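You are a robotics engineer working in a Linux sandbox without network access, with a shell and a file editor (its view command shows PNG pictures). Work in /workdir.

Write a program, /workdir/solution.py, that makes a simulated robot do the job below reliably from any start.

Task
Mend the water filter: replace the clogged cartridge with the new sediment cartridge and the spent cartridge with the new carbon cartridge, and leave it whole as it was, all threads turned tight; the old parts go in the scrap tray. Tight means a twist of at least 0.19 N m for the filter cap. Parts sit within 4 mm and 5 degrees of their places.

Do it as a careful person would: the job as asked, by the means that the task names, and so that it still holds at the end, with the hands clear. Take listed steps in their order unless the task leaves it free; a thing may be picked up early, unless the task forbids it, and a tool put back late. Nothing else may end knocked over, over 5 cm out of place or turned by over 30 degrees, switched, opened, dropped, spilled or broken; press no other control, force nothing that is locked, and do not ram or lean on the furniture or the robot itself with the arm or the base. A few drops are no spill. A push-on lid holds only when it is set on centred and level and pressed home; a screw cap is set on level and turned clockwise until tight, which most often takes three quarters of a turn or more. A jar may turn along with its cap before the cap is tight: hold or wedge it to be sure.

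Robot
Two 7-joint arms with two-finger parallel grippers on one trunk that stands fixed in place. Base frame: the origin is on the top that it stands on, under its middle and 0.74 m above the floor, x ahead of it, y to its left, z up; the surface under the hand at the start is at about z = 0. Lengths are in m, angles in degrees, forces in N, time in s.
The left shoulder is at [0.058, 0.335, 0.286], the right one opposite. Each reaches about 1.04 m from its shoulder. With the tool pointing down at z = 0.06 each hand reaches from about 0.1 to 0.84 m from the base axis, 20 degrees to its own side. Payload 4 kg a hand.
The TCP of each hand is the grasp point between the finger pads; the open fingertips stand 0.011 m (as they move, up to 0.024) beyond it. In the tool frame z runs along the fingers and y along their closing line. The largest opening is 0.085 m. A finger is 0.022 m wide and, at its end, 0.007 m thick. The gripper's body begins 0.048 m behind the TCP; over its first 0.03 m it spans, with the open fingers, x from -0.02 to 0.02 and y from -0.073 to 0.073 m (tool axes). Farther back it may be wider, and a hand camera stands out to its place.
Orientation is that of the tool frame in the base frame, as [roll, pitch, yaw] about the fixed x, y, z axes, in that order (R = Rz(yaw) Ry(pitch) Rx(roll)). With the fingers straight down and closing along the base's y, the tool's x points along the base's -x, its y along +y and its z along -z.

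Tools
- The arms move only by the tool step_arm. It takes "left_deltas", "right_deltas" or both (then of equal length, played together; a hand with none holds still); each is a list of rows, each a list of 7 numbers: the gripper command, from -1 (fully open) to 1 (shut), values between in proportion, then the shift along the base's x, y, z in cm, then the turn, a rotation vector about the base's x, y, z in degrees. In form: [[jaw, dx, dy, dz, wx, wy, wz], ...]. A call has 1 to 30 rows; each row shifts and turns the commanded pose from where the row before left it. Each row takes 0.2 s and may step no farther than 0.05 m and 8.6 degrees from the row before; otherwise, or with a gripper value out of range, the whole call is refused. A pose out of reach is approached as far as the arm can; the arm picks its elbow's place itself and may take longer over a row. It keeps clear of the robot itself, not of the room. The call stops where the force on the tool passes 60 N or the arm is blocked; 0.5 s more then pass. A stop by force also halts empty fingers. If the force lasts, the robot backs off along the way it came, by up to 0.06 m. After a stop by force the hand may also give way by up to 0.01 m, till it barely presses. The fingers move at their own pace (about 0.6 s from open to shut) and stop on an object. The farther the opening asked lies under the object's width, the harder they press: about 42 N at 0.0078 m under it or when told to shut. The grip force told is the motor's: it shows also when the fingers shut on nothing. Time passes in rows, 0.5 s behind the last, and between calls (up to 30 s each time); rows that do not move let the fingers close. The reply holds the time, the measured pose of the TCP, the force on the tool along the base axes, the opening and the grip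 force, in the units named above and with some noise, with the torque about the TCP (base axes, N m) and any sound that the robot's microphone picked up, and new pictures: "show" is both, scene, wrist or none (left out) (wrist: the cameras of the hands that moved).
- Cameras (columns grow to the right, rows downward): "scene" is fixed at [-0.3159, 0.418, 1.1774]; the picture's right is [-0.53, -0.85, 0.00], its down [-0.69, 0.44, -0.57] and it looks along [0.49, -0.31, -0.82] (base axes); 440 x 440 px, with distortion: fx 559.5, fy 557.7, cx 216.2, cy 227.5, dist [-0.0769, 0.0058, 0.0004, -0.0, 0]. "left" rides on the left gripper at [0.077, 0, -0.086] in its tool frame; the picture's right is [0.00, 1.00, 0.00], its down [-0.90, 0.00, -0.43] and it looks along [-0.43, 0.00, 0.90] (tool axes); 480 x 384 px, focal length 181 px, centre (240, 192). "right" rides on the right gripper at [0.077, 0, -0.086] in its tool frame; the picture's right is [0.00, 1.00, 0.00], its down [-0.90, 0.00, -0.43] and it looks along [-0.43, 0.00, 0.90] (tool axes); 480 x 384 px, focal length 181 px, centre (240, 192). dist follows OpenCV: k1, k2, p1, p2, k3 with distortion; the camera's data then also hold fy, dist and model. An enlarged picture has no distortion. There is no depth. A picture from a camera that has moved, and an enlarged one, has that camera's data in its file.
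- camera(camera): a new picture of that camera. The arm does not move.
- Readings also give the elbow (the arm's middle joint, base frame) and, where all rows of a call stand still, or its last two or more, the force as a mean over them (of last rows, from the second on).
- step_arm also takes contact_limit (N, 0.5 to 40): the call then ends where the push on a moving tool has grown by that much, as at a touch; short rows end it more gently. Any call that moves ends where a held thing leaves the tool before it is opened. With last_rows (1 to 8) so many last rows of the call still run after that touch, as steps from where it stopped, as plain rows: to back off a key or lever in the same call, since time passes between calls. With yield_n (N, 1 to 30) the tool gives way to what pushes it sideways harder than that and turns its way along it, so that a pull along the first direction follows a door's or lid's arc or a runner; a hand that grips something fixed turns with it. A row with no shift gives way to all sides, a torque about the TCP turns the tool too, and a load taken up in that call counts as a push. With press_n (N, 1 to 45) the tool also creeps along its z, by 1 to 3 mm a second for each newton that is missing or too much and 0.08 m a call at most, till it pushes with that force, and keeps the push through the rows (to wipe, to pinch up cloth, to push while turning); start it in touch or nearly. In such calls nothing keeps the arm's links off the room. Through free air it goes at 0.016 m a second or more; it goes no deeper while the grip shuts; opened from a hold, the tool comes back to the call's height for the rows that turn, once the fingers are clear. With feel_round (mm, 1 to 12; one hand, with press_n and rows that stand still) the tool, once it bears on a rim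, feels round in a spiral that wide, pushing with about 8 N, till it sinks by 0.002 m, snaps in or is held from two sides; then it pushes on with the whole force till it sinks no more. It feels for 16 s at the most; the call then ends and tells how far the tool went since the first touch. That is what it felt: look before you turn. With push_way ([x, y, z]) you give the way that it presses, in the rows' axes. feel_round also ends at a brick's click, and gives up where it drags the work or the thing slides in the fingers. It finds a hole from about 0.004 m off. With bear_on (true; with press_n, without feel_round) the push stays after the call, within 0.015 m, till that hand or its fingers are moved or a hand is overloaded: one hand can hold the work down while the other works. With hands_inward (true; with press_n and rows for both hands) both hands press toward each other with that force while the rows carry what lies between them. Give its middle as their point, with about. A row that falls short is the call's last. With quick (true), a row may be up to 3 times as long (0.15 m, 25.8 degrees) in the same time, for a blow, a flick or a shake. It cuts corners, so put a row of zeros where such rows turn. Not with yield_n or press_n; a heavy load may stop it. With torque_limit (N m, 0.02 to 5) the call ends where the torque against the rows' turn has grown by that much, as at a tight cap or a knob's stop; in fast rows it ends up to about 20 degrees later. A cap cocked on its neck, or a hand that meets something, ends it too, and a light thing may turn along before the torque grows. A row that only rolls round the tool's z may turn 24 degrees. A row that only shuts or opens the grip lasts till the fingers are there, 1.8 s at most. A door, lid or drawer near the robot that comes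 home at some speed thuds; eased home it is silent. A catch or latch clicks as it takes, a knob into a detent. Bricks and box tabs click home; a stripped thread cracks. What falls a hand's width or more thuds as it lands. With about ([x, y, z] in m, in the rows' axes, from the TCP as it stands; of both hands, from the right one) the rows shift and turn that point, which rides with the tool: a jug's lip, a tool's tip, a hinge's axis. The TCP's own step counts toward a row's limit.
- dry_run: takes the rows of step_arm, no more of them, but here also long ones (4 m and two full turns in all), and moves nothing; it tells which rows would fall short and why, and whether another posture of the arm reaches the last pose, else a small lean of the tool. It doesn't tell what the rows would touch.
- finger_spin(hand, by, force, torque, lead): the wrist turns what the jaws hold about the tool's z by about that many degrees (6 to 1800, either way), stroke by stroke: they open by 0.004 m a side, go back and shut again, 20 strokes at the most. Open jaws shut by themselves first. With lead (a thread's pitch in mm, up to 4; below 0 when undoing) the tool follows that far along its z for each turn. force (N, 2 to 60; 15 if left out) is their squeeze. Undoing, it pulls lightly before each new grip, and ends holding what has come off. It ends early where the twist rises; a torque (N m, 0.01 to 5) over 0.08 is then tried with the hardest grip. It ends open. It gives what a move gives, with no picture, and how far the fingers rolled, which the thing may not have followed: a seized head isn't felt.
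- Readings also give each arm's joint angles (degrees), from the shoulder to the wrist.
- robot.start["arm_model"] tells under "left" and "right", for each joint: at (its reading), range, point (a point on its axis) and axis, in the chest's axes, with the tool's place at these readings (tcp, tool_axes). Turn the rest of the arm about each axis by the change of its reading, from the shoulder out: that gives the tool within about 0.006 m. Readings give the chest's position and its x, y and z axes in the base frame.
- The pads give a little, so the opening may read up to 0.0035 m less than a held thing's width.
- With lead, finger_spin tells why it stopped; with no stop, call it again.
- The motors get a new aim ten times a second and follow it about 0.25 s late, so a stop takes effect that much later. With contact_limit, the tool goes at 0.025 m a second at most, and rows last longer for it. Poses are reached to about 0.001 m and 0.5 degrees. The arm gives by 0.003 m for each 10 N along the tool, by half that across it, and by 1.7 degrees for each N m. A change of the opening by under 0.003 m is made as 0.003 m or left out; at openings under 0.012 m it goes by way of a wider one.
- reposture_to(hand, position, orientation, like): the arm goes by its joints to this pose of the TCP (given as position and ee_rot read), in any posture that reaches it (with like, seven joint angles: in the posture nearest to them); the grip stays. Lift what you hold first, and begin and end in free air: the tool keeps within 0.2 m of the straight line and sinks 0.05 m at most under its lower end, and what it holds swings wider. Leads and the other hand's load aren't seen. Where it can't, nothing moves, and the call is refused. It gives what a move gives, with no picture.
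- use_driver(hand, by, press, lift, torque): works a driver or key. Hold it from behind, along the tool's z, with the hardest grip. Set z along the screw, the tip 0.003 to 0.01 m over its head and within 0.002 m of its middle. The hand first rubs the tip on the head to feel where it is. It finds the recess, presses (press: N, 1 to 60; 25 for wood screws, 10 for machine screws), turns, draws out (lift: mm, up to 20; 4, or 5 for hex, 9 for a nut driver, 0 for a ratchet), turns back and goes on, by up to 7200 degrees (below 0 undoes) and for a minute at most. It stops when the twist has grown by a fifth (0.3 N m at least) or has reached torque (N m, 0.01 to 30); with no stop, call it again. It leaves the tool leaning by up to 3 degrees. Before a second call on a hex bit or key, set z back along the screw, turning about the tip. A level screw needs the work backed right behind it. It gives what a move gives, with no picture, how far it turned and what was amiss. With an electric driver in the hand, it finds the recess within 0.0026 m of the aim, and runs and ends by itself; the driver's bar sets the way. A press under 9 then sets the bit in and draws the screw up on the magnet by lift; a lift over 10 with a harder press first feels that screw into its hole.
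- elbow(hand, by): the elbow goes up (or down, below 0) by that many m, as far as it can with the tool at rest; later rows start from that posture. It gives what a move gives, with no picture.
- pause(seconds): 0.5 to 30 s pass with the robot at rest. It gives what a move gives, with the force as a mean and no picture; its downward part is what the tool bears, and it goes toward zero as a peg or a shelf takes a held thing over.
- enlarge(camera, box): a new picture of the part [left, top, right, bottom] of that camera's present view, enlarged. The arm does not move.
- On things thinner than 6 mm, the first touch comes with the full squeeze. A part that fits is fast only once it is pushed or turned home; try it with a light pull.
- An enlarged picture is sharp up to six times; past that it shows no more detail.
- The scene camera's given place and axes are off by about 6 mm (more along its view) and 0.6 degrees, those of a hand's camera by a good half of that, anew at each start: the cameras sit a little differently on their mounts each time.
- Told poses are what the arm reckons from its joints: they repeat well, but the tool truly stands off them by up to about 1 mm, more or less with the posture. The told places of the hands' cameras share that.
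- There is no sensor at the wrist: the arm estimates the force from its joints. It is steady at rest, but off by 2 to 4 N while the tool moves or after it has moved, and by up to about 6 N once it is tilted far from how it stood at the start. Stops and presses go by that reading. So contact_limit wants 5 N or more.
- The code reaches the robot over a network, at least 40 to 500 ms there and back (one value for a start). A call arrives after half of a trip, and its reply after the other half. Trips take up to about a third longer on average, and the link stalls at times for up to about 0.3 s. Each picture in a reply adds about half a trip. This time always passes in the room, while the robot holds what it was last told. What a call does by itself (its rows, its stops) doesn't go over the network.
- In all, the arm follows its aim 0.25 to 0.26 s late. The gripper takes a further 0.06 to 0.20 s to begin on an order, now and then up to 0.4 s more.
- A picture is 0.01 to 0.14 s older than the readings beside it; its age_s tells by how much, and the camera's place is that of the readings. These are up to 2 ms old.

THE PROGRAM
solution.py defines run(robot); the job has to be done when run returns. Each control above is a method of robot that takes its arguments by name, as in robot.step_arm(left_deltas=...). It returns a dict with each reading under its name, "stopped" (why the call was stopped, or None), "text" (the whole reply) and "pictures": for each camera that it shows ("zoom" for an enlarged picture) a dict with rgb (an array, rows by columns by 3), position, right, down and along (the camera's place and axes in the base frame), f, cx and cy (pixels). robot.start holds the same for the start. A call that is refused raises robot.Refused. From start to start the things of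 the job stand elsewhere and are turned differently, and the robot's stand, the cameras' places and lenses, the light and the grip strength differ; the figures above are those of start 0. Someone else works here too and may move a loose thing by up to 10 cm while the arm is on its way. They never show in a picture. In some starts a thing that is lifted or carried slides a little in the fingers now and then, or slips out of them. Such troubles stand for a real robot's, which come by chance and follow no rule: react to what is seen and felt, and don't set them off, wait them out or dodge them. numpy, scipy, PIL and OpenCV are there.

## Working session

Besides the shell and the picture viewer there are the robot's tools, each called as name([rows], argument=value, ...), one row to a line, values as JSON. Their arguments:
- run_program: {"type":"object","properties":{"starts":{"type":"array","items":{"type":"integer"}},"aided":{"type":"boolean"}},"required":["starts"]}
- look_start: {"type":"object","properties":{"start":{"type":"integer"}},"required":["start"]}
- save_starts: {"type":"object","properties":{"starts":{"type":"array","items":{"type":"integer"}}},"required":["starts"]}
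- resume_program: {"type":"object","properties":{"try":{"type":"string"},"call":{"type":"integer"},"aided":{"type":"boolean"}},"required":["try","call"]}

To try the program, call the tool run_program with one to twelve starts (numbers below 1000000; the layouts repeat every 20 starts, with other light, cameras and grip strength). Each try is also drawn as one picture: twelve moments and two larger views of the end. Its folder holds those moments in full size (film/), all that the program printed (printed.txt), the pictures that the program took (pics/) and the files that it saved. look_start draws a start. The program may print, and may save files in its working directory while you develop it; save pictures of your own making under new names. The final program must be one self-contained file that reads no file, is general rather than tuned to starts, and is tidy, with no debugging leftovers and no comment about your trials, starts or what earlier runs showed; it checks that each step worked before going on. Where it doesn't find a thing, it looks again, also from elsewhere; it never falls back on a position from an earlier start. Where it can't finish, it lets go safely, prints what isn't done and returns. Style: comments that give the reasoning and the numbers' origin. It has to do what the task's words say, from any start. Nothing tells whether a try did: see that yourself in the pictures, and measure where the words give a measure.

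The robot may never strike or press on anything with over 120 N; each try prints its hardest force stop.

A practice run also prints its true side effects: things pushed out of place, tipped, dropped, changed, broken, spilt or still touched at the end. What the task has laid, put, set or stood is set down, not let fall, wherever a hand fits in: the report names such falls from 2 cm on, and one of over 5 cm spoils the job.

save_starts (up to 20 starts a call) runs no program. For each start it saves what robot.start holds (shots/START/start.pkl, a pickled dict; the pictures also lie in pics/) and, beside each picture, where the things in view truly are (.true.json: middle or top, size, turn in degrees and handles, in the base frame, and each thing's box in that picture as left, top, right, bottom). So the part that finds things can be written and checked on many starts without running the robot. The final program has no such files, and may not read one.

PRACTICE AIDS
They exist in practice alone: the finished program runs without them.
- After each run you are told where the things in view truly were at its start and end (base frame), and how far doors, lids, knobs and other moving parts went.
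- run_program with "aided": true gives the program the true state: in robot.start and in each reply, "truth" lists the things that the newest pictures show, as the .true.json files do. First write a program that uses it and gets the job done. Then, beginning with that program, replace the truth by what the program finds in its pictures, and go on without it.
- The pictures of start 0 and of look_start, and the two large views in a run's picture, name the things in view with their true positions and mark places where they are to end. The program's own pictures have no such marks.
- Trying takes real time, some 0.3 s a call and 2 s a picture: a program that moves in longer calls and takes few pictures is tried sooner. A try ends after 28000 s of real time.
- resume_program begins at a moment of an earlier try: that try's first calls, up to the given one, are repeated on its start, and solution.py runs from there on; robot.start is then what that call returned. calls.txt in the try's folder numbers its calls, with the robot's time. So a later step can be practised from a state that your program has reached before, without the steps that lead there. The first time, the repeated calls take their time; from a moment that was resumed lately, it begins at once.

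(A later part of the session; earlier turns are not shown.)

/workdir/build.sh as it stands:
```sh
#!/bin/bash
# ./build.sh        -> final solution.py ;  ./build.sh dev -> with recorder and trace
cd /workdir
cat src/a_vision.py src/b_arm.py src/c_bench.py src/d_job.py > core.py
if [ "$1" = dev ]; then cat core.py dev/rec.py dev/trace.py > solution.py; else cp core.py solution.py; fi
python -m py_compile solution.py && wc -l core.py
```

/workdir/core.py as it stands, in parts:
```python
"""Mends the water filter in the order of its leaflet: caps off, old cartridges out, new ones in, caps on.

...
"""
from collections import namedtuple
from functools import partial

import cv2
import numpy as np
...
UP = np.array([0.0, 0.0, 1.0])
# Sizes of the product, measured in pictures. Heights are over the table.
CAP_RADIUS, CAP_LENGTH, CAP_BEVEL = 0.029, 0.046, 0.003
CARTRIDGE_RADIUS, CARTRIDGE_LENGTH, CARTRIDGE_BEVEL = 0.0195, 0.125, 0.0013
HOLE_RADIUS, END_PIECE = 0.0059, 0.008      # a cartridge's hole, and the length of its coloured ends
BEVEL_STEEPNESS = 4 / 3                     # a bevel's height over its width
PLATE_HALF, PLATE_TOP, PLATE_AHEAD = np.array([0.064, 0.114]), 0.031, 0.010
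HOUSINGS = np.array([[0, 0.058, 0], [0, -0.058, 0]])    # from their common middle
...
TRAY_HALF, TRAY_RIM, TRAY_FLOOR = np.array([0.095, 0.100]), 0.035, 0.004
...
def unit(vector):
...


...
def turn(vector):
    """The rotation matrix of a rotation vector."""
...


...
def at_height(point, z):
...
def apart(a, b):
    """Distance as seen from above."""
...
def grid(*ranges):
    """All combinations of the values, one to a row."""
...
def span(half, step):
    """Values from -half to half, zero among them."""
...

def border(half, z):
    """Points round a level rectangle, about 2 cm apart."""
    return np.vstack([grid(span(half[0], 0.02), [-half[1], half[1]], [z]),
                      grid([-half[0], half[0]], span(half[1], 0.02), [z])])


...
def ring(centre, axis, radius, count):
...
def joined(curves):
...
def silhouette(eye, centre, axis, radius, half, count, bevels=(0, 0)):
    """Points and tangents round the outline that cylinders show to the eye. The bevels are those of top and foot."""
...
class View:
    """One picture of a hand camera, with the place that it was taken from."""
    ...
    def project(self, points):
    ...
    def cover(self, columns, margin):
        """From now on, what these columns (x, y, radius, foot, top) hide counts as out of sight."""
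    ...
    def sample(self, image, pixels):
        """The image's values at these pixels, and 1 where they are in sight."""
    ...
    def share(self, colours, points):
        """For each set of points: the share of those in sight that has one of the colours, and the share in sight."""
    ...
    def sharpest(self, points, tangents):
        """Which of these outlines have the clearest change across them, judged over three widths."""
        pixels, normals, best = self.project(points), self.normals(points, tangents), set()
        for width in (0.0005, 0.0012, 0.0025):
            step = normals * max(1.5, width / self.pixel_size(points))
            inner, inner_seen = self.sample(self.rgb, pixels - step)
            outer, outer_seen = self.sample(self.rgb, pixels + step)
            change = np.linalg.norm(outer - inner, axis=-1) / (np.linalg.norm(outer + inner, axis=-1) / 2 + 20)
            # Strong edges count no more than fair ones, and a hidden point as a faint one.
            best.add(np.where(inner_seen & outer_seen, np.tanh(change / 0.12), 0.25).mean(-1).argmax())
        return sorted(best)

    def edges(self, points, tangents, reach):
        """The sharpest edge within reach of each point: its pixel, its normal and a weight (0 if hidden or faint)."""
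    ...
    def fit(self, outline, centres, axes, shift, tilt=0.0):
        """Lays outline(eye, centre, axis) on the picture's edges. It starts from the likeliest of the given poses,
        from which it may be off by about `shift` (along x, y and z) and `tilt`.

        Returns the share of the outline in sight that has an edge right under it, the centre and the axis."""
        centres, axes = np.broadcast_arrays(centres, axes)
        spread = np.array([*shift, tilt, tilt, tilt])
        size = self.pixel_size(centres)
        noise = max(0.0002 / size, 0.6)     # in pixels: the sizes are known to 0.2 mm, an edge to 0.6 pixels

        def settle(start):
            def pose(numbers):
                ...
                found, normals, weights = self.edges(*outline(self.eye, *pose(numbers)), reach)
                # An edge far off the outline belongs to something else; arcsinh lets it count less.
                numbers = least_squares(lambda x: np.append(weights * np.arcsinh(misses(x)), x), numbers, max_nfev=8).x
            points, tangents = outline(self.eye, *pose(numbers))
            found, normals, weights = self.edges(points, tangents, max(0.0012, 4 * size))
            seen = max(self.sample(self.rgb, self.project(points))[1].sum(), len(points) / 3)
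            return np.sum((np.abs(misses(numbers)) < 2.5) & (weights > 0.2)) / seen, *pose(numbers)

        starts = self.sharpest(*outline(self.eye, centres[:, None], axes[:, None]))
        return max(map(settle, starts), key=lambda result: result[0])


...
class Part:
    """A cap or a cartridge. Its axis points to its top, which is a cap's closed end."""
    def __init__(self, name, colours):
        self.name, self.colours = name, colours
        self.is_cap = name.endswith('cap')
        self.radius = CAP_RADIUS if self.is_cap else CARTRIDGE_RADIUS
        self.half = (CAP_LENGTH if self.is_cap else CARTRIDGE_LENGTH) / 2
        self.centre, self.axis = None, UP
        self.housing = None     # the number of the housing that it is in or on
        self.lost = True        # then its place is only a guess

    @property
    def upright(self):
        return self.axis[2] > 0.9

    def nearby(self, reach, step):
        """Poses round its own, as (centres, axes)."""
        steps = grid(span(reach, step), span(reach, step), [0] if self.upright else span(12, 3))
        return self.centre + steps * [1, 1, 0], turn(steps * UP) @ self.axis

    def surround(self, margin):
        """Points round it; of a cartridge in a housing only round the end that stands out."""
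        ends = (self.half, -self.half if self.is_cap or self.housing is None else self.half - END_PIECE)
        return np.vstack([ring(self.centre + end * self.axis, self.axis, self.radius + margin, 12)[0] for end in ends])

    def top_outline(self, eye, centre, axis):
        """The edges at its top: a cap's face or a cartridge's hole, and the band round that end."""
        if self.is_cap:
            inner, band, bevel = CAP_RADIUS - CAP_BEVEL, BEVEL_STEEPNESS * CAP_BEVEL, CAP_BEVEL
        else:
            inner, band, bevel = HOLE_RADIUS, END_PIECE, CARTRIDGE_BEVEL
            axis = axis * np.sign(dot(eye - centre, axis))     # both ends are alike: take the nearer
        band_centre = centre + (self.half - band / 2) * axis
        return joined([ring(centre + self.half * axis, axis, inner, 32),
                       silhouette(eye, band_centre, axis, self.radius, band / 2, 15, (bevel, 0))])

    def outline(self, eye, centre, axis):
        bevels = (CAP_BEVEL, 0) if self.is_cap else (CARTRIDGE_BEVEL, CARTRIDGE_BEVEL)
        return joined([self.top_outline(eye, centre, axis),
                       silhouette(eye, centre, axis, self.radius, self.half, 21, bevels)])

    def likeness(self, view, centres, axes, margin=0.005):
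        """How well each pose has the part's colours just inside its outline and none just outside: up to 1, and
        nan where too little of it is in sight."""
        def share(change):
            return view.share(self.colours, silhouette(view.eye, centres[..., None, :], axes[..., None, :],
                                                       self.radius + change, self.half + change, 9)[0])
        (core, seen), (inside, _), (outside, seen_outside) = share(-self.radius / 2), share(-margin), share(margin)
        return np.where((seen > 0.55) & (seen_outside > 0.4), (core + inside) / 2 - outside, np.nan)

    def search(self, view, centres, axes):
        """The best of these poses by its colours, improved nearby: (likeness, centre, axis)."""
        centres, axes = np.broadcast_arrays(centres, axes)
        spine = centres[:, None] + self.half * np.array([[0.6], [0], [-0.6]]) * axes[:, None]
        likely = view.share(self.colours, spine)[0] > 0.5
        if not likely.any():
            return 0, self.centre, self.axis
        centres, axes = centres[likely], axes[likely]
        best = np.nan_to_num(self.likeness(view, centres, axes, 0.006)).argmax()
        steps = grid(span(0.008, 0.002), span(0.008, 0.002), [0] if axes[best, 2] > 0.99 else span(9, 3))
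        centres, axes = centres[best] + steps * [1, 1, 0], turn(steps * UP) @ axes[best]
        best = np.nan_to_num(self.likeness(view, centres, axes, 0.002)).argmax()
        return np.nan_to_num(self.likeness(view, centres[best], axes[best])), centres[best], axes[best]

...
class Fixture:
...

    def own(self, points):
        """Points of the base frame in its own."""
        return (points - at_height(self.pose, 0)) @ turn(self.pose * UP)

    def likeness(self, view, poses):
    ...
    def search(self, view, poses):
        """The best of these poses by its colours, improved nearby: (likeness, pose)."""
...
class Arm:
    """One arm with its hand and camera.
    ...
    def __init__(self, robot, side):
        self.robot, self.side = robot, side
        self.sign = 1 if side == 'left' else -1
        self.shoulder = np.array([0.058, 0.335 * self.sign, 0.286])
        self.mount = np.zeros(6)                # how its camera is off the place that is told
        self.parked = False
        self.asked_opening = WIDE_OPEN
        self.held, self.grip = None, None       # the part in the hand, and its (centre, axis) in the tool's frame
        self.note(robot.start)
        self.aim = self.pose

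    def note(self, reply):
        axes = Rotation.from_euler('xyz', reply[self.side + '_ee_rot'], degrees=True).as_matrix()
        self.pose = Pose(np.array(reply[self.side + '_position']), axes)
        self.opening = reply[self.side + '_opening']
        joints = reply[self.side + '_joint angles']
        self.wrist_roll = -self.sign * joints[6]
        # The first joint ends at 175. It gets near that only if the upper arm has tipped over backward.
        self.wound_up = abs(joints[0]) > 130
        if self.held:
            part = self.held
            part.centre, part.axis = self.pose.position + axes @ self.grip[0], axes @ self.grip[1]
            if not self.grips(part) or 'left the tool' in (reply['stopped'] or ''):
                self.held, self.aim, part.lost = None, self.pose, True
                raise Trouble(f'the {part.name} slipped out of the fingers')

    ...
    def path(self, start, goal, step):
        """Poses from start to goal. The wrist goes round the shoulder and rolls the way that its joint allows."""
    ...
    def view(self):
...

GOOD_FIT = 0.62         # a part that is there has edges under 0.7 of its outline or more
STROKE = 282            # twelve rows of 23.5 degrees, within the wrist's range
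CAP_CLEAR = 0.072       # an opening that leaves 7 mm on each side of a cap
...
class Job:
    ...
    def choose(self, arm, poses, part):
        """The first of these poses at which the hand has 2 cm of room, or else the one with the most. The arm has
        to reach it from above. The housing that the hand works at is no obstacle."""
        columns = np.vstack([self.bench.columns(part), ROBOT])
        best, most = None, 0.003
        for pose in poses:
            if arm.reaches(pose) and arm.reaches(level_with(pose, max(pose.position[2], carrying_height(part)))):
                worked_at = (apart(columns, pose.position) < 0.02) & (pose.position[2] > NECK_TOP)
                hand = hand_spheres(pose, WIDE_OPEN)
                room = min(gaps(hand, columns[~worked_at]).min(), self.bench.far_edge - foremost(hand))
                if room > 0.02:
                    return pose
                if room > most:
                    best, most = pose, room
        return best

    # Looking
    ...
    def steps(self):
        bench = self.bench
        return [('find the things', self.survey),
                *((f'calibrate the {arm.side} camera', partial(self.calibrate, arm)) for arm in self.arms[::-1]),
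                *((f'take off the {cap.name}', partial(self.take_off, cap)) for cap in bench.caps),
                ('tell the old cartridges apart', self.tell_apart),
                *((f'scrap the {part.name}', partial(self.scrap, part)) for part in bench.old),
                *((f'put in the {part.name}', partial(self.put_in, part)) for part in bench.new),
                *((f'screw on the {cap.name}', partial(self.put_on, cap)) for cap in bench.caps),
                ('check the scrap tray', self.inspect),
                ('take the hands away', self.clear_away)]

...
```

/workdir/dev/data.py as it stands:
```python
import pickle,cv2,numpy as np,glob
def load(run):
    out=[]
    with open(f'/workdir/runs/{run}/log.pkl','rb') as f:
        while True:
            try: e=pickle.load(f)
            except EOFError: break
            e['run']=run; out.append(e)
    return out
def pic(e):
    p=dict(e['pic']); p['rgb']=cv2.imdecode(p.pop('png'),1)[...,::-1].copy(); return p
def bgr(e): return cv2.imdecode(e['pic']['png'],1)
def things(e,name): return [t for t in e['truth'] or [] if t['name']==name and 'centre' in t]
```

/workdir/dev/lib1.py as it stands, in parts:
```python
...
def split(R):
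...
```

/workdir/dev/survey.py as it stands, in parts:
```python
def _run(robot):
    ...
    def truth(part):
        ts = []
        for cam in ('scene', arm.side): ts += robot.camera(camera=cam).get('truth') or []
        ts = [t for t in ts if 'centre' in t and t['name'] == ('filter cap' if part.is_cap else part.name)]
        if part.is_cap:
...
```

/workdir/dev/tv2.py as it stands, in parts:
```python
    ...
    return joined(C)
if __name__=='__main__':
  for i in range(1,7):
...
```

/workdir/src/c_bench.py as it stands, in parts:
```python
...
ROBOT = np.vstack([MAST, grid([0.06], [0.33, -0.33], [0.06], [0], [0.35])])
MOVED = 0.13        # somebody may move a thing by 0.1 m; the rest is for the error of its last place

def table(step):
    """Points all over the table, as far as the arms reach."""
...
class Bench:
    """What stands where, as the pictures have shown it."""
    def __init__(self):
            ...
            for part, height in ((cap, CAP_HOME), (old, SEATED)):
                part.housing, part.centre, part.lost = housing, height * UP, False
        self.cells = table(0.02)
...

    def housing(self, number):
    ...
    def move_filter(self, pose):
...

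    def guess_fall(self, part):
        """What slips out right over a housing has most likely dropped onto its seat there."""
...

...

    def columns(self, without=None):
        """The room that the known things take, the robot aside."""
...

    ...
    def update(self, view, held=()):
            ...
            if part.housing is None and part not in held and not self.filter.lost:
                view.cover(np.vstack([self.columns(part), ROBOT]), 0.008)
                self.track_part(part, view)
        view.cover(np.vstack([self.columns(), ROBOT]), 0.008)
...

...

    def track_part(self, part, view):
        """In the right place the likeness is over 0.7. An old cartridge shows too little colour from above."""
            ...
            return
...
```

```bash
cd /workdir && cp -r src /workdir/dev/src_v1
python - <<'E'
def sub(f,a,b):
    s=open(f).read(); assert s.count(a)==1,(f,a,s.count(a)); open(f,'w').write(s.replace(a,b))
f='src/a_vision.py'
sub(f,"CAP_RADIUS, CAP_LENGTH, CAP_BEVEL = 0.029, 0.046, 0.003","CAP_RADIUS, CAP_LENGTH, CAP_BEVEL, CAP_BORE = 0.029, 0.046, 0.003, 0.0245")
sub(f,"np.array([0.064, 0.114]), 0.031, 0.010","np.array([0.064, 0.114]), 0.034, 0.010")
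sub(f,'''def border(half, z):''','''def offsets(*ranges):
    """Like grid, but the smallest come first."""
    steps = grid(*ranges)
    return steps[np.argsort(np.abs(steps).sum(1))]


def border(half, z):''')
sub(f,'''        """Lays outline(eye, centre, axis) on the picture's edges. It starts from the likeliest of the given poses,
        from which it may be off by about `shift` (along x, y and z) and `tilt`.
''','''        """Lays outline(eye, centre, axis) on the picture's edges. It starts from the first of the given poses and
        from the likeliest ones, and may be off them by about `shift` (along x, y and z) and `tilt`.
''')
sub(f,"""        return sorted(best)
""","""        return best
""")
sub(f,"""        starts = self.sharpest(*outline(self.eye, centres[:, None], axes[:, None]))
        return max(map(settle, starts), key=lambda result: result[0])""","""        starts = {0} | self.sharpest(*outline(self.eye, centres[:, None], axes[:, None]))
        return max(map(settle, sorted(starts)), key=lambda result: result[0])""")
s=open(f).read()
a=s.index("        self.housing = None     # the number"); b=s.index("    def likeness(self, view, centres, axes, margin")
s=s[:a]+'''        self.housing = None     # the number of the housing that it is in or on
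        self.lost = True        # then its place is only where it was last
        self.measured = False   # whether its edges have been seen in its place, and not just its colours

    @property
    def upright(self):
        return self.axis[2] > 0.7

    @property
    def lying(self):
        return abs(self.axis[2]) < 0.7

    def nearby(self, reach, step, rise=0.0):
        """Its own pose and poses round it, as (centres, axes)."""
        steps = offsets(span(reach, step), span(reach, step), span(rise, 0.004) if rise else [0],
                        span(12, 3) if self.lying else [0])
        return self.centre + steps[:, :3], turn(steps[:, 3:] * UP) @ self.axis

    def surround(self, margin):
        """Points round it; of a cartridge in a housing only round the end that stands out."""
        ends = (self.half, -self.half if self.is_cap or self.housing is None else self.half - END_PIECE)
        return np.vstack([ring(self.centre + end * self.axis, self.axis, self.radius + margin, 12)[0] for end in ends])

    def outline(self, eye, centre, axis):
        """Points and tangents along the edges that it shows at about its present pose."""
        curves = []
        if self.is_cap or self.housing is None:
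            bevels = (CAP_BEVEL, 0) if self.is_cap else (CARTRIDGE_BEVEL, CARTRIDGE_BEVEL)
            curves.append(silhouette(eye, centre, axis, self.radius, self.half, 21, bevels))
        # An end that faces the eye by a slope of 0.1 or more shows a ring within it and a band round it.
        height = self.axis @ (eye - self.centre)
        if abs(height) - self.half > 0.1 * np.linalg.norm(eye - self.centre):
            if not self.is_cap:
                inner, band, bevel = HOLE_RADIUS, END_PIECE, CARTRIDGE_BEVEL
            elif height > 0:
                inner, band, bevel = CAP_RADIUS - CAP_BEVEL, BEVEL_STEEPNESS * CAP_BEVEL, CAP_BEVEL
            else:
                inner, band, bevel = CAP_BORE, 0, 0
            axis = np.sign(height) * axis
            middle = centre + (self.half - band / 2) * axis
            curves += [ring(centre + self.half * axis, axis, inner, 32),
                       silhouette(eye, middle, axis, self.radius, band / 2, 15, (bevel, 0))]
        return joined(curves)

    def fit(self, view, reach, rise=0.0003):
        """Its pose by its edges, as (quality, centre, axis). Its height is known to about `rise`."""
        return view.fit(self.outline, *self.nearby(reach, 0.002), (0.002, 0.002, rise), 2 if self.lying else 0)

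    def settle(self, centre, axis):
        """Takes over a measured pose. What it rests on gives its height and its tilt better than a picture does."""
        self.centre, self.lost, self.measured = at_height(centre, self.centre[2]), False, True
        self.axis = unit(at_height(axis, 0)) if self.lying else np.sign(axis[2]) * UP

    def open_upward(self, view):
        """A cap's closed end is lighter in its middle than at its rim; its open end is far darker there."""
        top = self.centre + self.half * UP
        middle, rim = (np.median(view.sample(view.rgb, view.project(ring(top, UP, radius, 24)[0]))[0][:, 2])
                       for radius in (CAP_RADIUS / 2, (CAP_RADIUS + CAP_BORE) / 2))
        return middle < 0.75 * rim

'''+s[b:]
open(f,'w').write(s)
sub(f,"""        if not likely.any():
            return 0, self.centre, self.axis
""","""        if not likely.any():
            return 0, centres[0], axes[0]
""")
sub(f,'''    def own(self, points):
        """Points of the base frame in its own."""
        return (points - at_height(self.pose, 0)) @ turn(self.pose * UP)
''','''    def within(self, points, half, ahead=0.0):
        """Whether points lie over a rectangle whose middle is `ahead` of its origin."""
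        if self.lost:
            return np.zeros(points.shape[:-1], bool)
        own = (points - at_height(self.pose, 0)) @ turn(self.pose * UP)
        return np.all(np.abs(own[..., :2] - [ahead, 0]) < half, -1)
''')

f='src/c_bench.py'
s=open(f).read()
a=s.index("    def guess_fall"); b=s.index("    def columns(self, without")
s=s[:a]+'''    def housing_under(self, part):
        """The free housing that a part may have dropped into or onto. The hand goes on by up to 8 cm after a slip."""
        taken = [other.housing for other in self.parts if other.is_cap == part.is_cap]
        near = [number for number in (0, 1) if number not in taken and apart(part.centre, self.housing(number)) < 0.08]
        return min(near, key=lambda number: apart(part.centre, self.housing(number)), default=None)

    def in_tray(self, points):
        return self.tray.within(points, TRAY_HALF - 0.015)

    def on_plate(self, points):
        return self.filter.within(points, PLATE_HALF, PLATE_AHEAD)

    def restings(self, part, places):
        """The poses in which a part may rest at these places, as (centres, axes): standing, and lying."""
        heights = TRAY_FLOOR * self.in_tray(places) + PLATE_TOP * self.on_plate(places)
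        grounds = np.column_stack([places[:, :2], heights])
        ways = turn(np.outer(range(0, 180, 15), UP)) @ [1.0, 0, 0]
        return [(grounds + part.half * UP, UP),
                (np.repeat(grounds + part.radius * UP, len(ways), 0), np.tile(ways, (len(places), 1)))]

'''+s[b:]
a=s.index("    def track_part")
s=s[:a]+'''    def cover_others(self, view, part):
        """Leaves in sight where the part may be. It can be told from the plate and the tray unless it is white."""
        columns = np.vstack([self.columns(part), ROBOT])
        view.cover(columns[(columns[:, 4] > TRAY_RIM) | ('white' in part.colours)], 0.008)

    def track_part(self, part, view):
        """In the right place the likeness is over 0.7. An old cartridge shows too little colour from above."""
        present = 0 if part.lost else part.likeness(view, part.centre, part.axis)
        if not present < (0.3 if part.measured else 0.75) or part in self.old and not part.lost:
            return
        places = table(0.008)
        if not part.lost:
            places = places[apart(places, part.centre) < MOVED]
        # What is not ringed by wood or tray is beyond the table. Of that ring it hides up to a third by itself if
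        # it stands, and two thirds if it lies.
        ringed = view.share(('wood', 'red'), ring(places[:, None], UP, part.radius + 0.012, 12)[0])[0]
        if part.centre is not None:
            ringed[self.on_plate(places)] = 1
        found = [(0, None, None)]
        if np.any(ringed > 0.6):
            found.append(part.search(view, *self.restings(part, places[ringed > 0.6])[0]))
        if np.any(ringed > 0.3) and part.centre is not None and (present < 0.3 or part.lying):
            # It may have fallen. Seen aslant, standing and lying look alike, and standing is the likelier.
            likeness, centre, axis = part.search(view, *self.restings(part, places[ringed > 0.3])[1])
            found.append((likeness - 0.1, centre, axis))
        likeness, centre, axis = max(found, key=lambda result: result[0])
        if likeness > max(present + 0.15, 0.6):
            part.centre, part.axis, part.lost, part.measured = centre, axis, False, False

    def examine(self, part, wide, zoom):
        """Settles how a loose part rests: as it is thought to, or standing or lying where its colours are."""
        self.cover_others(wide, part)
        self.cover_others(zoom, part)
        places = part.centre + offsets(span(0.03, 0.005), span(0.03, 0.005), [0])
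        poses = [(part.centre, part.axis)] + [part.search(wide, *poses)[1:] for poses in self.restings(part, places)]
        if part.is_cap:
            poses += [(centre, -axis) for centre, axis in poses[1:]]
        guesses = [copy(part) for _ in poses]
        for guess, pose in zip(guesses, poses):
            guess.centre, guess.axis = pose
        (quality, *pose), guess = max(((guess.fit(zoom, 0.01), guess) for guess in guesses), key=lambda x: x[0][0])
        if quality < GOOD_FIT:
            part.lost = True
            return
        part.centre, part.axis = guess.centre, guess.axis
        part.settle(*pose)
        if part.is_cap and not part.lying:
            part.axis = -UP if part.open_upward(zoom) else UP
'''
s=s.replace('''                view.cover(np.vstack([self.columns(part), ROBOT]), 0.008)
                self.track_part''','''                self.cover_others(view, part)
                self.track_part''')
s=s.replace("part.housing, part.centre, part.lost = housing, height * UP, False","part.housing, part.centre, part.lost, part.measured = housing, height * UP, False, True")
s=s.replace("MOVED = 0.13 ","GOOD_FIT = 0.62     # a part that is there has edges under 0.7 of its outline or more\nMOVED = 0.13 ")
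open(f,'w').write(s)
sub('src/a_vision.py',"from collections import namedtuple\n","from collections import namedtuple\nfrom contextlib import suppress\nfrom copy import copy\n")
E
./build.sh dev
cat > dev/o5.py <<'E'
# fallen parts: colour search in the 'wide' picture, examine in the 'over' pictures
import sys; sys.path[:0]=['.','dev']
from core import *
import data, glob, re, time
np.set_printoptions(precision=3,suppress=True,linewidth=170)
def bench_from(T, e):
    b=Bench()
    def get(n): return [t for t in T.values() if t['name']==n]
    for f,n,off in zip((b.filter,b.tray,b.leaflet),('water filter','scrap tray','leaflet'),([.028,.009],[0,0],[0,0])):
        t=get(n)[0]; f.pose,f.lost=np.array([*(np.array(t['centre'][:2])-off),t['yaw']+90]),False
    b.move_filter(b.filter.pose)
    return b
def axis_of(t):
    return UP if t['tilt']<45 else -UP if t['tilt']>135 else turn(t['yaw']*UP)@[0,1.0,0]
def cases(run):
    L=data.load(run); T={}; mounts={}
    for l in open(f'runs/{run}/trace.txt'):
        m=re.search(r'-> calibrate (\w+) \[(.*)\]',l)
        if m: mounts[m[1]]=np.array(m[2].split(),float)/[1000,1000,1000,1,1,1]
    drops=[re.match(r'(.*? (?:cap|cartridge)) (\[.*?\]) (\S+) (\d+) rel',l) for l in open(f'runs/{run}/printed.txt')]
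    drops=[dict(name=m[1],centre=eval(m[2]),yaw=float(m[3]),tilt=int(m[4])) for m in drops if m]
    k=-1; cur=None
    for i,e in enumerate(L):
        for t in e['truth'] or []:
            if 'centre' in t and t['name']!='filter cap': T[t['name']]=t
        if e['cam']=='scene':
            if e['tag'].startswith('wide'): k+=1
            continue
        if e['tag'].startswith('wide') or e['tag'].startswith('over') and not e['zoom']:
            if k>=len(drops): continue
            yield drops[k],dict(T),e,(L[i+1] if e['tag'].startswith('over') else None),mounts[e['cam']]
def setup(d,T,e):
    b=bench_from(T,e); part=[p for p in b.parts if p.name==d['name']][0]
    for p in b.parts:
        if p is part: continue
        if p.is_cap:
            ts=[t for t in data.things(e,'filter cap') if not part.is_cap or np.linalg.norm(np.array(t['centre'])-d['centre'])>0.02]
            ts=ts[b.caps.index(p)*(not part.is_cap):]
        else: ts=[T[p.name]]
        p.housing=None; p.lost=not ts
        if ts: p.centre,p.axis,p.measured=np.array(ts[0]['centre']),axis_of(ts[0]),True
    part.housing=None
    return b,part
if __name__=='__main__':
  for run in sorted(glob.glob('runs/015*')):
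    for d,T,e,z,mount in cases(run[5:]):
        b,part=setup(d,T,e); c=np.array(d['centre'])
        if min(apart(c,b.housing(k)) for k in (0,1))<0.02 or c[2]<0: continue
        op=e['read'][e['cam']+'_opening']; v=View(data.pic(e),mount,op)
        part.lost,part.measured,part.centre=True,False,np.array(e['read'][e['cam']+'_position'])
        b.cover_others(v,part); tl=part.likeness(v,c,axis_of(d)); t0=time.time(); b.track_part(part,v)
        o='%-8s #%d %-4s %-8s %s t%3d true-like %.2f: '%(run[9:],e['n'],e['tag'][:4],part.name[:8],c,d['tilt'],tl)
        o+='LOST' if part.lost else 'err %4.0f %s'%(1000*np.linalg.norm(part.centre-c),'lying' if part.lying else 'stand')
        if z:
            if part.lost: part.centre,part.axis,part.lost=c+[0.01,0.01,0],UP,False; part.centre[2]=part.half
            qs=[]; f=Part.fit; Part.fit=lambda *a:(lambda r:(qs.append(r[0]),r)[1])(f(*a))
            b.examine(part,v,View(data.pic(z),mount,op)); Part.fit=f
            o+=' | '+('LOST' if part.lost else 'err %s ax %s'%(np.round(1000*(part.centre-c)),np.round(part.axis,2)))+' yaw %d q %s'%(d['yaw'],np.round(qs,2))
        print(o)
E
python dev/o5.py | cut -c1-190
```

```text
1400 core.py
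start0   #169 wide first ca [0.667 0.403 0.029] t 89 true-like 1.00: err   10 stand
start0   #248 wide sediment [0.378 0.273 0.02 ] t 90 true-like 0.94: err    2 lying
start0   #251 over sediment [0.378 0.273 0.02 ] t 90 true-like 0.92: err    7 lying | err [-1. -1. -1.] ax [1.   0.06 0.  ] yaw 93 q [0.77 0.35 0.77]
start0   #271 wide carbon c [0.332 0.186 0.02 ] t 90 true-like nan: LOST
start0   #274 over carbon c [0.332 0.186 0.02 ] t 90 true-like 0.71: err    2 lying | err [-1. -1. -1.] ax [0.34 0.94 0.  ] yaw -20 q [0.74 0.24 0.74]
start1   #139 wide first ca [0.672 0.087 0.029] t 89 true-like nan: err    8 stand
start1   #170 wide clogged  [ 0.183 -0.598  0.02 ] t 90 true-like nan: err   13 lying
start1   #173 over clogged  [ 0.183 -0.598  0.02 ] t 90 true-like 0.62: err   52 stand | err [ 1. -1. -1.] ax [-0.39  0.92  0.  ] yaw -156 q [0.46 0.32 0.8 ]
start1   #237 wide carbon c [0.589 0.192 0.063] t  0 true-like 0.79: err    3 stand
start1   #240 over carbon c [0.589 0.192 0.063] t  0 true-like 0.98: err    6 stand | err [ 0.  1. -1.] ax [0. 0. 1.] yaw 43 q [0.8  0.8  0.16]
start1   #259 wide carbon c [0.468 0.017 0.063] t  0 true-like 0.94: LOST
start1   #262 over carbon c [0.468 0.017 0.063] t  0 true-like 0.43: LOST | err [ 0.  0. -1.] ax [0. 0. 1.] yaw 28 q [0.64 0.65 0.47]
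start1   #285 wide carbon c [ 0.335 -0.05   0.053] t 90 true-like 0.76: err   62 stand
start1   #288 over carbon c [ 0.335 -0.05   0.053] t 90 true-like 0.89: err    1 lying | err [ 1. -0.  1.] ax [-0.93  0.37  0.  ] yaw 69 q [0.86 0.21 0.86]
start12  #173 wide second c [ 0.404 -0.061  0.029] t 90 true-like 1.00: err    5 lying
start12  #176 over second c [ 0.404 -0.061  0.029] t 90 true-like 1.00: err    1 lying | err [-0.  0.  0.] ax [ 1.   -0.01  0.  ] yaw -91 q [0.95 0.38 0.95 0.51 0.84]
start12  #201 wide spent ca [ 0.346 -0.295  0.067] t  0 true-like 1.00: err    2 stand
start12  #204 over spent ca [ 0.346 -0.295  0.067] t  0 true-like 0.75: err    2 stand | err [ 0. -0. -1.] ax [0. 0. 1.] yaw -144 q [0.87 0.87 0.42]
start12  #224 wide spent ca [ 0.347 -0.296  0.067] t  0 true-like 1.00: err    2 stand
start12  #227 over spent ca [ 0.347 -0.296  0.067] t  0 true-like 0.75: err   13 stand | err [-0.  0. -1.] ax [0. 0. 1.] yaw -139 q [0.87 0.86 0.42]
start12  #247 wide spent ca [ 0.339 -0.283  0.067] t  0 true-like 1.00: err    1 stand
start12  #250 over spent ca [ 0.339 -0.283  0.067] t  0 true-like 0.93: err    2 stand | err [-0.  0. -1.] ax [0. 0. 1.] yaw -136 q [0.85 0.84 0.45]
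start12  #295 wide carbon c [0.322 0.059 0.097] t  0 true-like nan: LOST
start12  #298 over carbon c [0.322 0.059 0.097] t  0 true-like 0.71: LOST | err [ -1.   1. -34.] ax [0. 0. 1.] yaw 6 q [0.62 0.21 0.55]
start14  #144 wide first ca [0.36  0.185 0.029] t 90 true-like 1.00: err    7 stand
start14  #147 over first ca [0.36  0.185 0.029] t 90 true-like 1.00: err    2 lying | err [ 1. -0.  0.] ax [0.99 0.11 0.  ] yaw 96 q [0.95 0.54 0.95 0.58 0.78]
start18  #153 wide first ca [0.47  0.38  0.023] t180 true-like 1.00: err    5 stand
start18  #156 over first ca [0.47  0.38  0.023] t180 true-like 0.61: LOST | err [ 1. -0.  0.] ax [-0. -0. -1.] yaw -98 q [0.83 0.68 0.25 0.65 0.3 ]
start18  #176 wide second c [0.645 0.116 0.029] t 90 true-like 1.00: err    8 lying
start18  #195 wide clogged  [0.371 0.057 0.019] t 90 true-like nan: LOST
start18  #200 over clogged  [0.371 0.057 0.019] t 90 true-like nan: LOST | err [1. 6. 1.] ax [-0.  1.  0.] yaw 0 q [0.33 0.58 0.81]
start18  #223 wide spent ca [ 0.294 -0.228  0.067] t  0 true-like 0.98: err    2 stand
start18  #226 over spent ca [ 0.294 -0.228  0.067] t  0 true-like 1.00: err    2 stand | err [-0.  1. -1.] ax [0. 0. 1.] yaw -124 q [0.85 0.85 0.36]
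start18  #247 wide spent ca [ 0.296 -0.228  0.067] t  0 true-like 1.00: err    2 stand
start18  #250 over spent ca [ 0.296 -0.228  0.067] t  0 true-like 1.00: err    2 stand | err [-0.  0. -1.] ax [0. 0. 1.] yaw -113 q [0.85 0.85 0.33]
start18  #267 wide spent ca [ 0.293 -0.231  0.067] t  0 true-like 1.00: err    1 stand
start18  #270 over spent ca [ 0.293 -0.231  0.067] t  0 true-like 1.00: err    1 stand | err [-0.  1. -1.] ax [0. 0. 1.] yaw -116 q [0.87 0.87 0.36]
start18  #315 wide carbon c [0.377 0.282 0.02 ] t 90 true-like 0.54: LOST
start18  #318 over carbon c [0.377 0.282 0.02 ] t 90 true-like 0.62: err    3 lying | err [ 2. -0. -1.] ax [ 1.   -0.07  0.  ] yaw 86 q [0.86 0.21 0.86]
start19  #186 wide spent ca [ 0.497 -0.421  0.02 ] t 90 true-like 0.25: LOST
start19  #189 over spent ca [ 0.497 -0.421  0.02 ] t 90 true-like 0.36: LOST | err [42.  6. 42.] ax [0. 0. 1.] yaw 38 q [0.4  0.65 0.42]
start19  #212 wide sediment [0.305 0.242 0.02 ] t 90 true-like 1.00: err    1 lying
start19  #215 over sediment [0.305 0.242 0.02 ] t 90 true-like 0.79: err  315 lying | LOST yaw -172 q [0. 0. 0.]
start19  #234 wide carbon c [ 0.102 -0.243  0.02 ] t 90 true-like 0.80: err    5 lying
start2   #143 wide first ca [0.381 0.379 0.023] t  0 true-like 1.00: err    5 stand
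start2   #146 over first ca [0.381 0.379 0.023] t  0 true-like 1.00: err    2 stand | err [0. 1. 0.] ax [0. 0. 1.] yaw -136 q [0.81 0.81 0.33 0.63 0.25]
start2   #166 wide first ca [0.441 0.392 0.023] t180 true-like 0.96: err    2 stand
start2   #169 over first ca [0.441 0.392 0.023] t180 true-like 0.77: err    2 stand | LOST yaw 124 q [0.62 0.62 0.28 0.51 0.3 ]
start3   #140 wide first ca [0.4   0.378 0.023] t180 true-like 0.88: err    3 stand
start3   #143 over first ca [0.4   0.378 0.023] t180 true-like 1.00: err    2 stand | err [-0.  1.  0.] ax [-0. -0. -1.] yaw 151 q [0.92 0.92 0.27 0.77 0.3 ]
start3   #174 wide clogged  [ 0.274 -0.21   0.024] t 90 true-like 0.30: err   14 lying
start3   #177 over clogged  [ 0.274 -0.21   0.024] t 90 true-like 0.61: LOST | err [ 0. -0. -1.] ax [0.34 0.94 0.  ] yaw -20 q [0.25 0.27 0.94]
start3   #197 wide spent ca [ 0.341 -0.284  0.067] t  0 true-like 1.00: err    2 stand
start3   #200 over spent ca [ 0.341 -0.284  0.067] t  0 true-like 1.00: err    8 stand | err [ 0. -0. -1.] ax [0. 0. 1.] yaw -140 q [0.71 0.71 0.37]
start3   #219 wide spent ca [ 0.34  -0.284  0.067] t  0 true-like 1.00: err    3 stand
start3   #222 over spent ca [ 0.34  -0.284  0.067] t  0 true-like 1.00: err    3 stand | err [ 0.  0. -1.] ax [0. 0. 1.] yaw -132 q [0.71 0.71 0.23]
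start3   #241 wide spent ca [ 0.342 -0.282  0.067] t  0 true-like 0.98: err    3 stand
start3   #244 over spent ca [ 0.342 -0.282  0.067] t  0 true-like 1.00: err    4 stand | err [ 0. -0. -1.] ax [0. 0. 1.] yaw -138 q [0.64 0.64 0.41]
start3   #290 wide carbon c [0.434 0.205 0.02 ] t 90 true-like 0.57: LOST
start3   #293 over carbon c [0.434 0.205 0.02 ] t 90 true-like 0.71: err    3 lying | err [ 0.  1. -1.] ax [-0.94  0.35  0.  ] yaw 70 q [0.84 0.2  0.88]
start4   #140 wide first ca [0.38  0.261 0.023] t180 true-like 0.96: err    5 stand
start4   #143 over first ca [0.38  0.261 0.023] t180 true-like 1.00: err    2 stand | err [ 1. -0.  0.] ax [-0. -0. -1.] yaw 123 q [0.87 0.87 0.39 0.7  0.34]
start4   #166 wide second c [ 0.435 -0.519  0.023] t180 true-like nan: err    9 lying
start4   #169 over second c [ 0.435 -0.519  0.023] t180 true-like 1.00: err    1 stand | err [1. 1. 0.] ax [-0. -0. -1.] yaw -121 q [0.76 0.76 0.28 0.73 0.28]
start4   #187 wide clogged  [ 0.233 -0.416  0.024] t 90 true-like 0.39: err   53 stand
start4   #190 over clogged  [ 0.233 -0.416  0.024] t 90 true-like 0.54: err   49 stand | err [-0.  1. -1.] ax [ 1.   -0.03  0.  ] yaw -91 q [0.25 0.25 0.81]
start4   #209 wide spent ca [ 0.371 -0.228  0.02 ] t 90 true-like 0.37: LOST
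start4   #212 over spent ca [ 0.371 -0.228  0.02 ] t 90 true-like 0.25: err   51 lying | LOST yaw -157 q [0.49 0.43 0.43]
start4   #260 wide carbon c [0.14  0.007 0.063] t  0 true-like 0.86: err    1 stand
start4   #265 over carbon c [0.14  0.007 0.063] t  0 true-like 1.00: err    4 stand | err [ 0.  1. -1.] ax [0. 0. 1.] yaw 105 q [0.92 0.92 0.37]
start4   #287 wide carbon c [ 0.129 -0.104  0.02 ] t 90 true-like 0.70: LOST
start4   #290 over carbon c [ 0.129 -0.104  0.02 ] t 90 true-like 0.96: err    6 lying | err [-1.  0. -1.] ax [-0.22  0.98  0.  ] yaw -167 q [0.94 0.25 0.92]
start5   #149 wide first ca [0.359 0.243 0.023] t180 true-like 0.96: err    5 stand
start5   #152 over first ca [0.359 0.243 0.023] t180 true-like 0.82: err    1 stand | err [ 1. -0.  0.] ax [-0. -0. -1.] yaw 123 q [0.77 0.76 0.28 0.68 0.31]
start5   #197 wide clogged  [ 0.382 -0.198  0.02 ] t 90 true-like 0.43: LOST
start5   #200 over clogged  [ 0.382 -0.198  0.02 ] t 90 true-like 0.64: LOST | err [ 1.  1. -1.] ax [-0.01  1.    0.  ] yaw 180 q [0.35 0.3  0.77]
start5   #229 wide sediment [0.256 0.235 0.019] t 90 true-like 1.00: err    2 lying
start5   #232 over sediment [0.256 0.235 0.019] t 90 true-like 0.84: err  435 lying | LOST yaw -84 q [0. 0. 0.]
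start5   #251 wide carbon c [0.165 0.375 0.02 ] t 90 true-like 0.88: err    4 lying
start6   #149 wide first ca [0.545 0.375 0.023] t180 true-like 1.00: err    3 stand
start6   #152 over first ca [0.545 0.375 0.023] t180 true-like 0.80: err   27 stand | LOST yaw 65 q [0.25 0.56 0.33 0.54 0.3 ]
start6   #173 wide second c [ 0.546 -0.317  0.023] t  0 true-like 1.00: err    3 stand
start6   #176 over second c [ 0.546 -0.317  0.023] t  0 true-like 1.00: err    1 stand | err [-2. -2.  0.] ax [0. 0. 1.] yaw 93 q [0.66 0.66 0.3  0.62 0.27]
start6   #217 wide clogged  [ 0.462 -0.31   0.02 ] t 90 true-like 0.45: err   12 lying
start6   #220 over clogged  [ 0.462 -0.31   0.02 ] t 90 true-like 0.70: err   43 stand | err [-0. -0. -1.] ax [0.17 0.99 0.  ] yaw 171 q [0.24 0.28 0.87]
start6   #272 wide carbon c [0.428 0.068 0.02 ] t 90 true-like 0.54: LOST
start6   #275 over carbon c [0.428 0.068 0.02 ] t 90 true-like 0.79: LOST | err [ 1. -0. -1.] ax [-0.76  0.65  0.  ] yaw -131 q [0.08 0.16 0.91]
```

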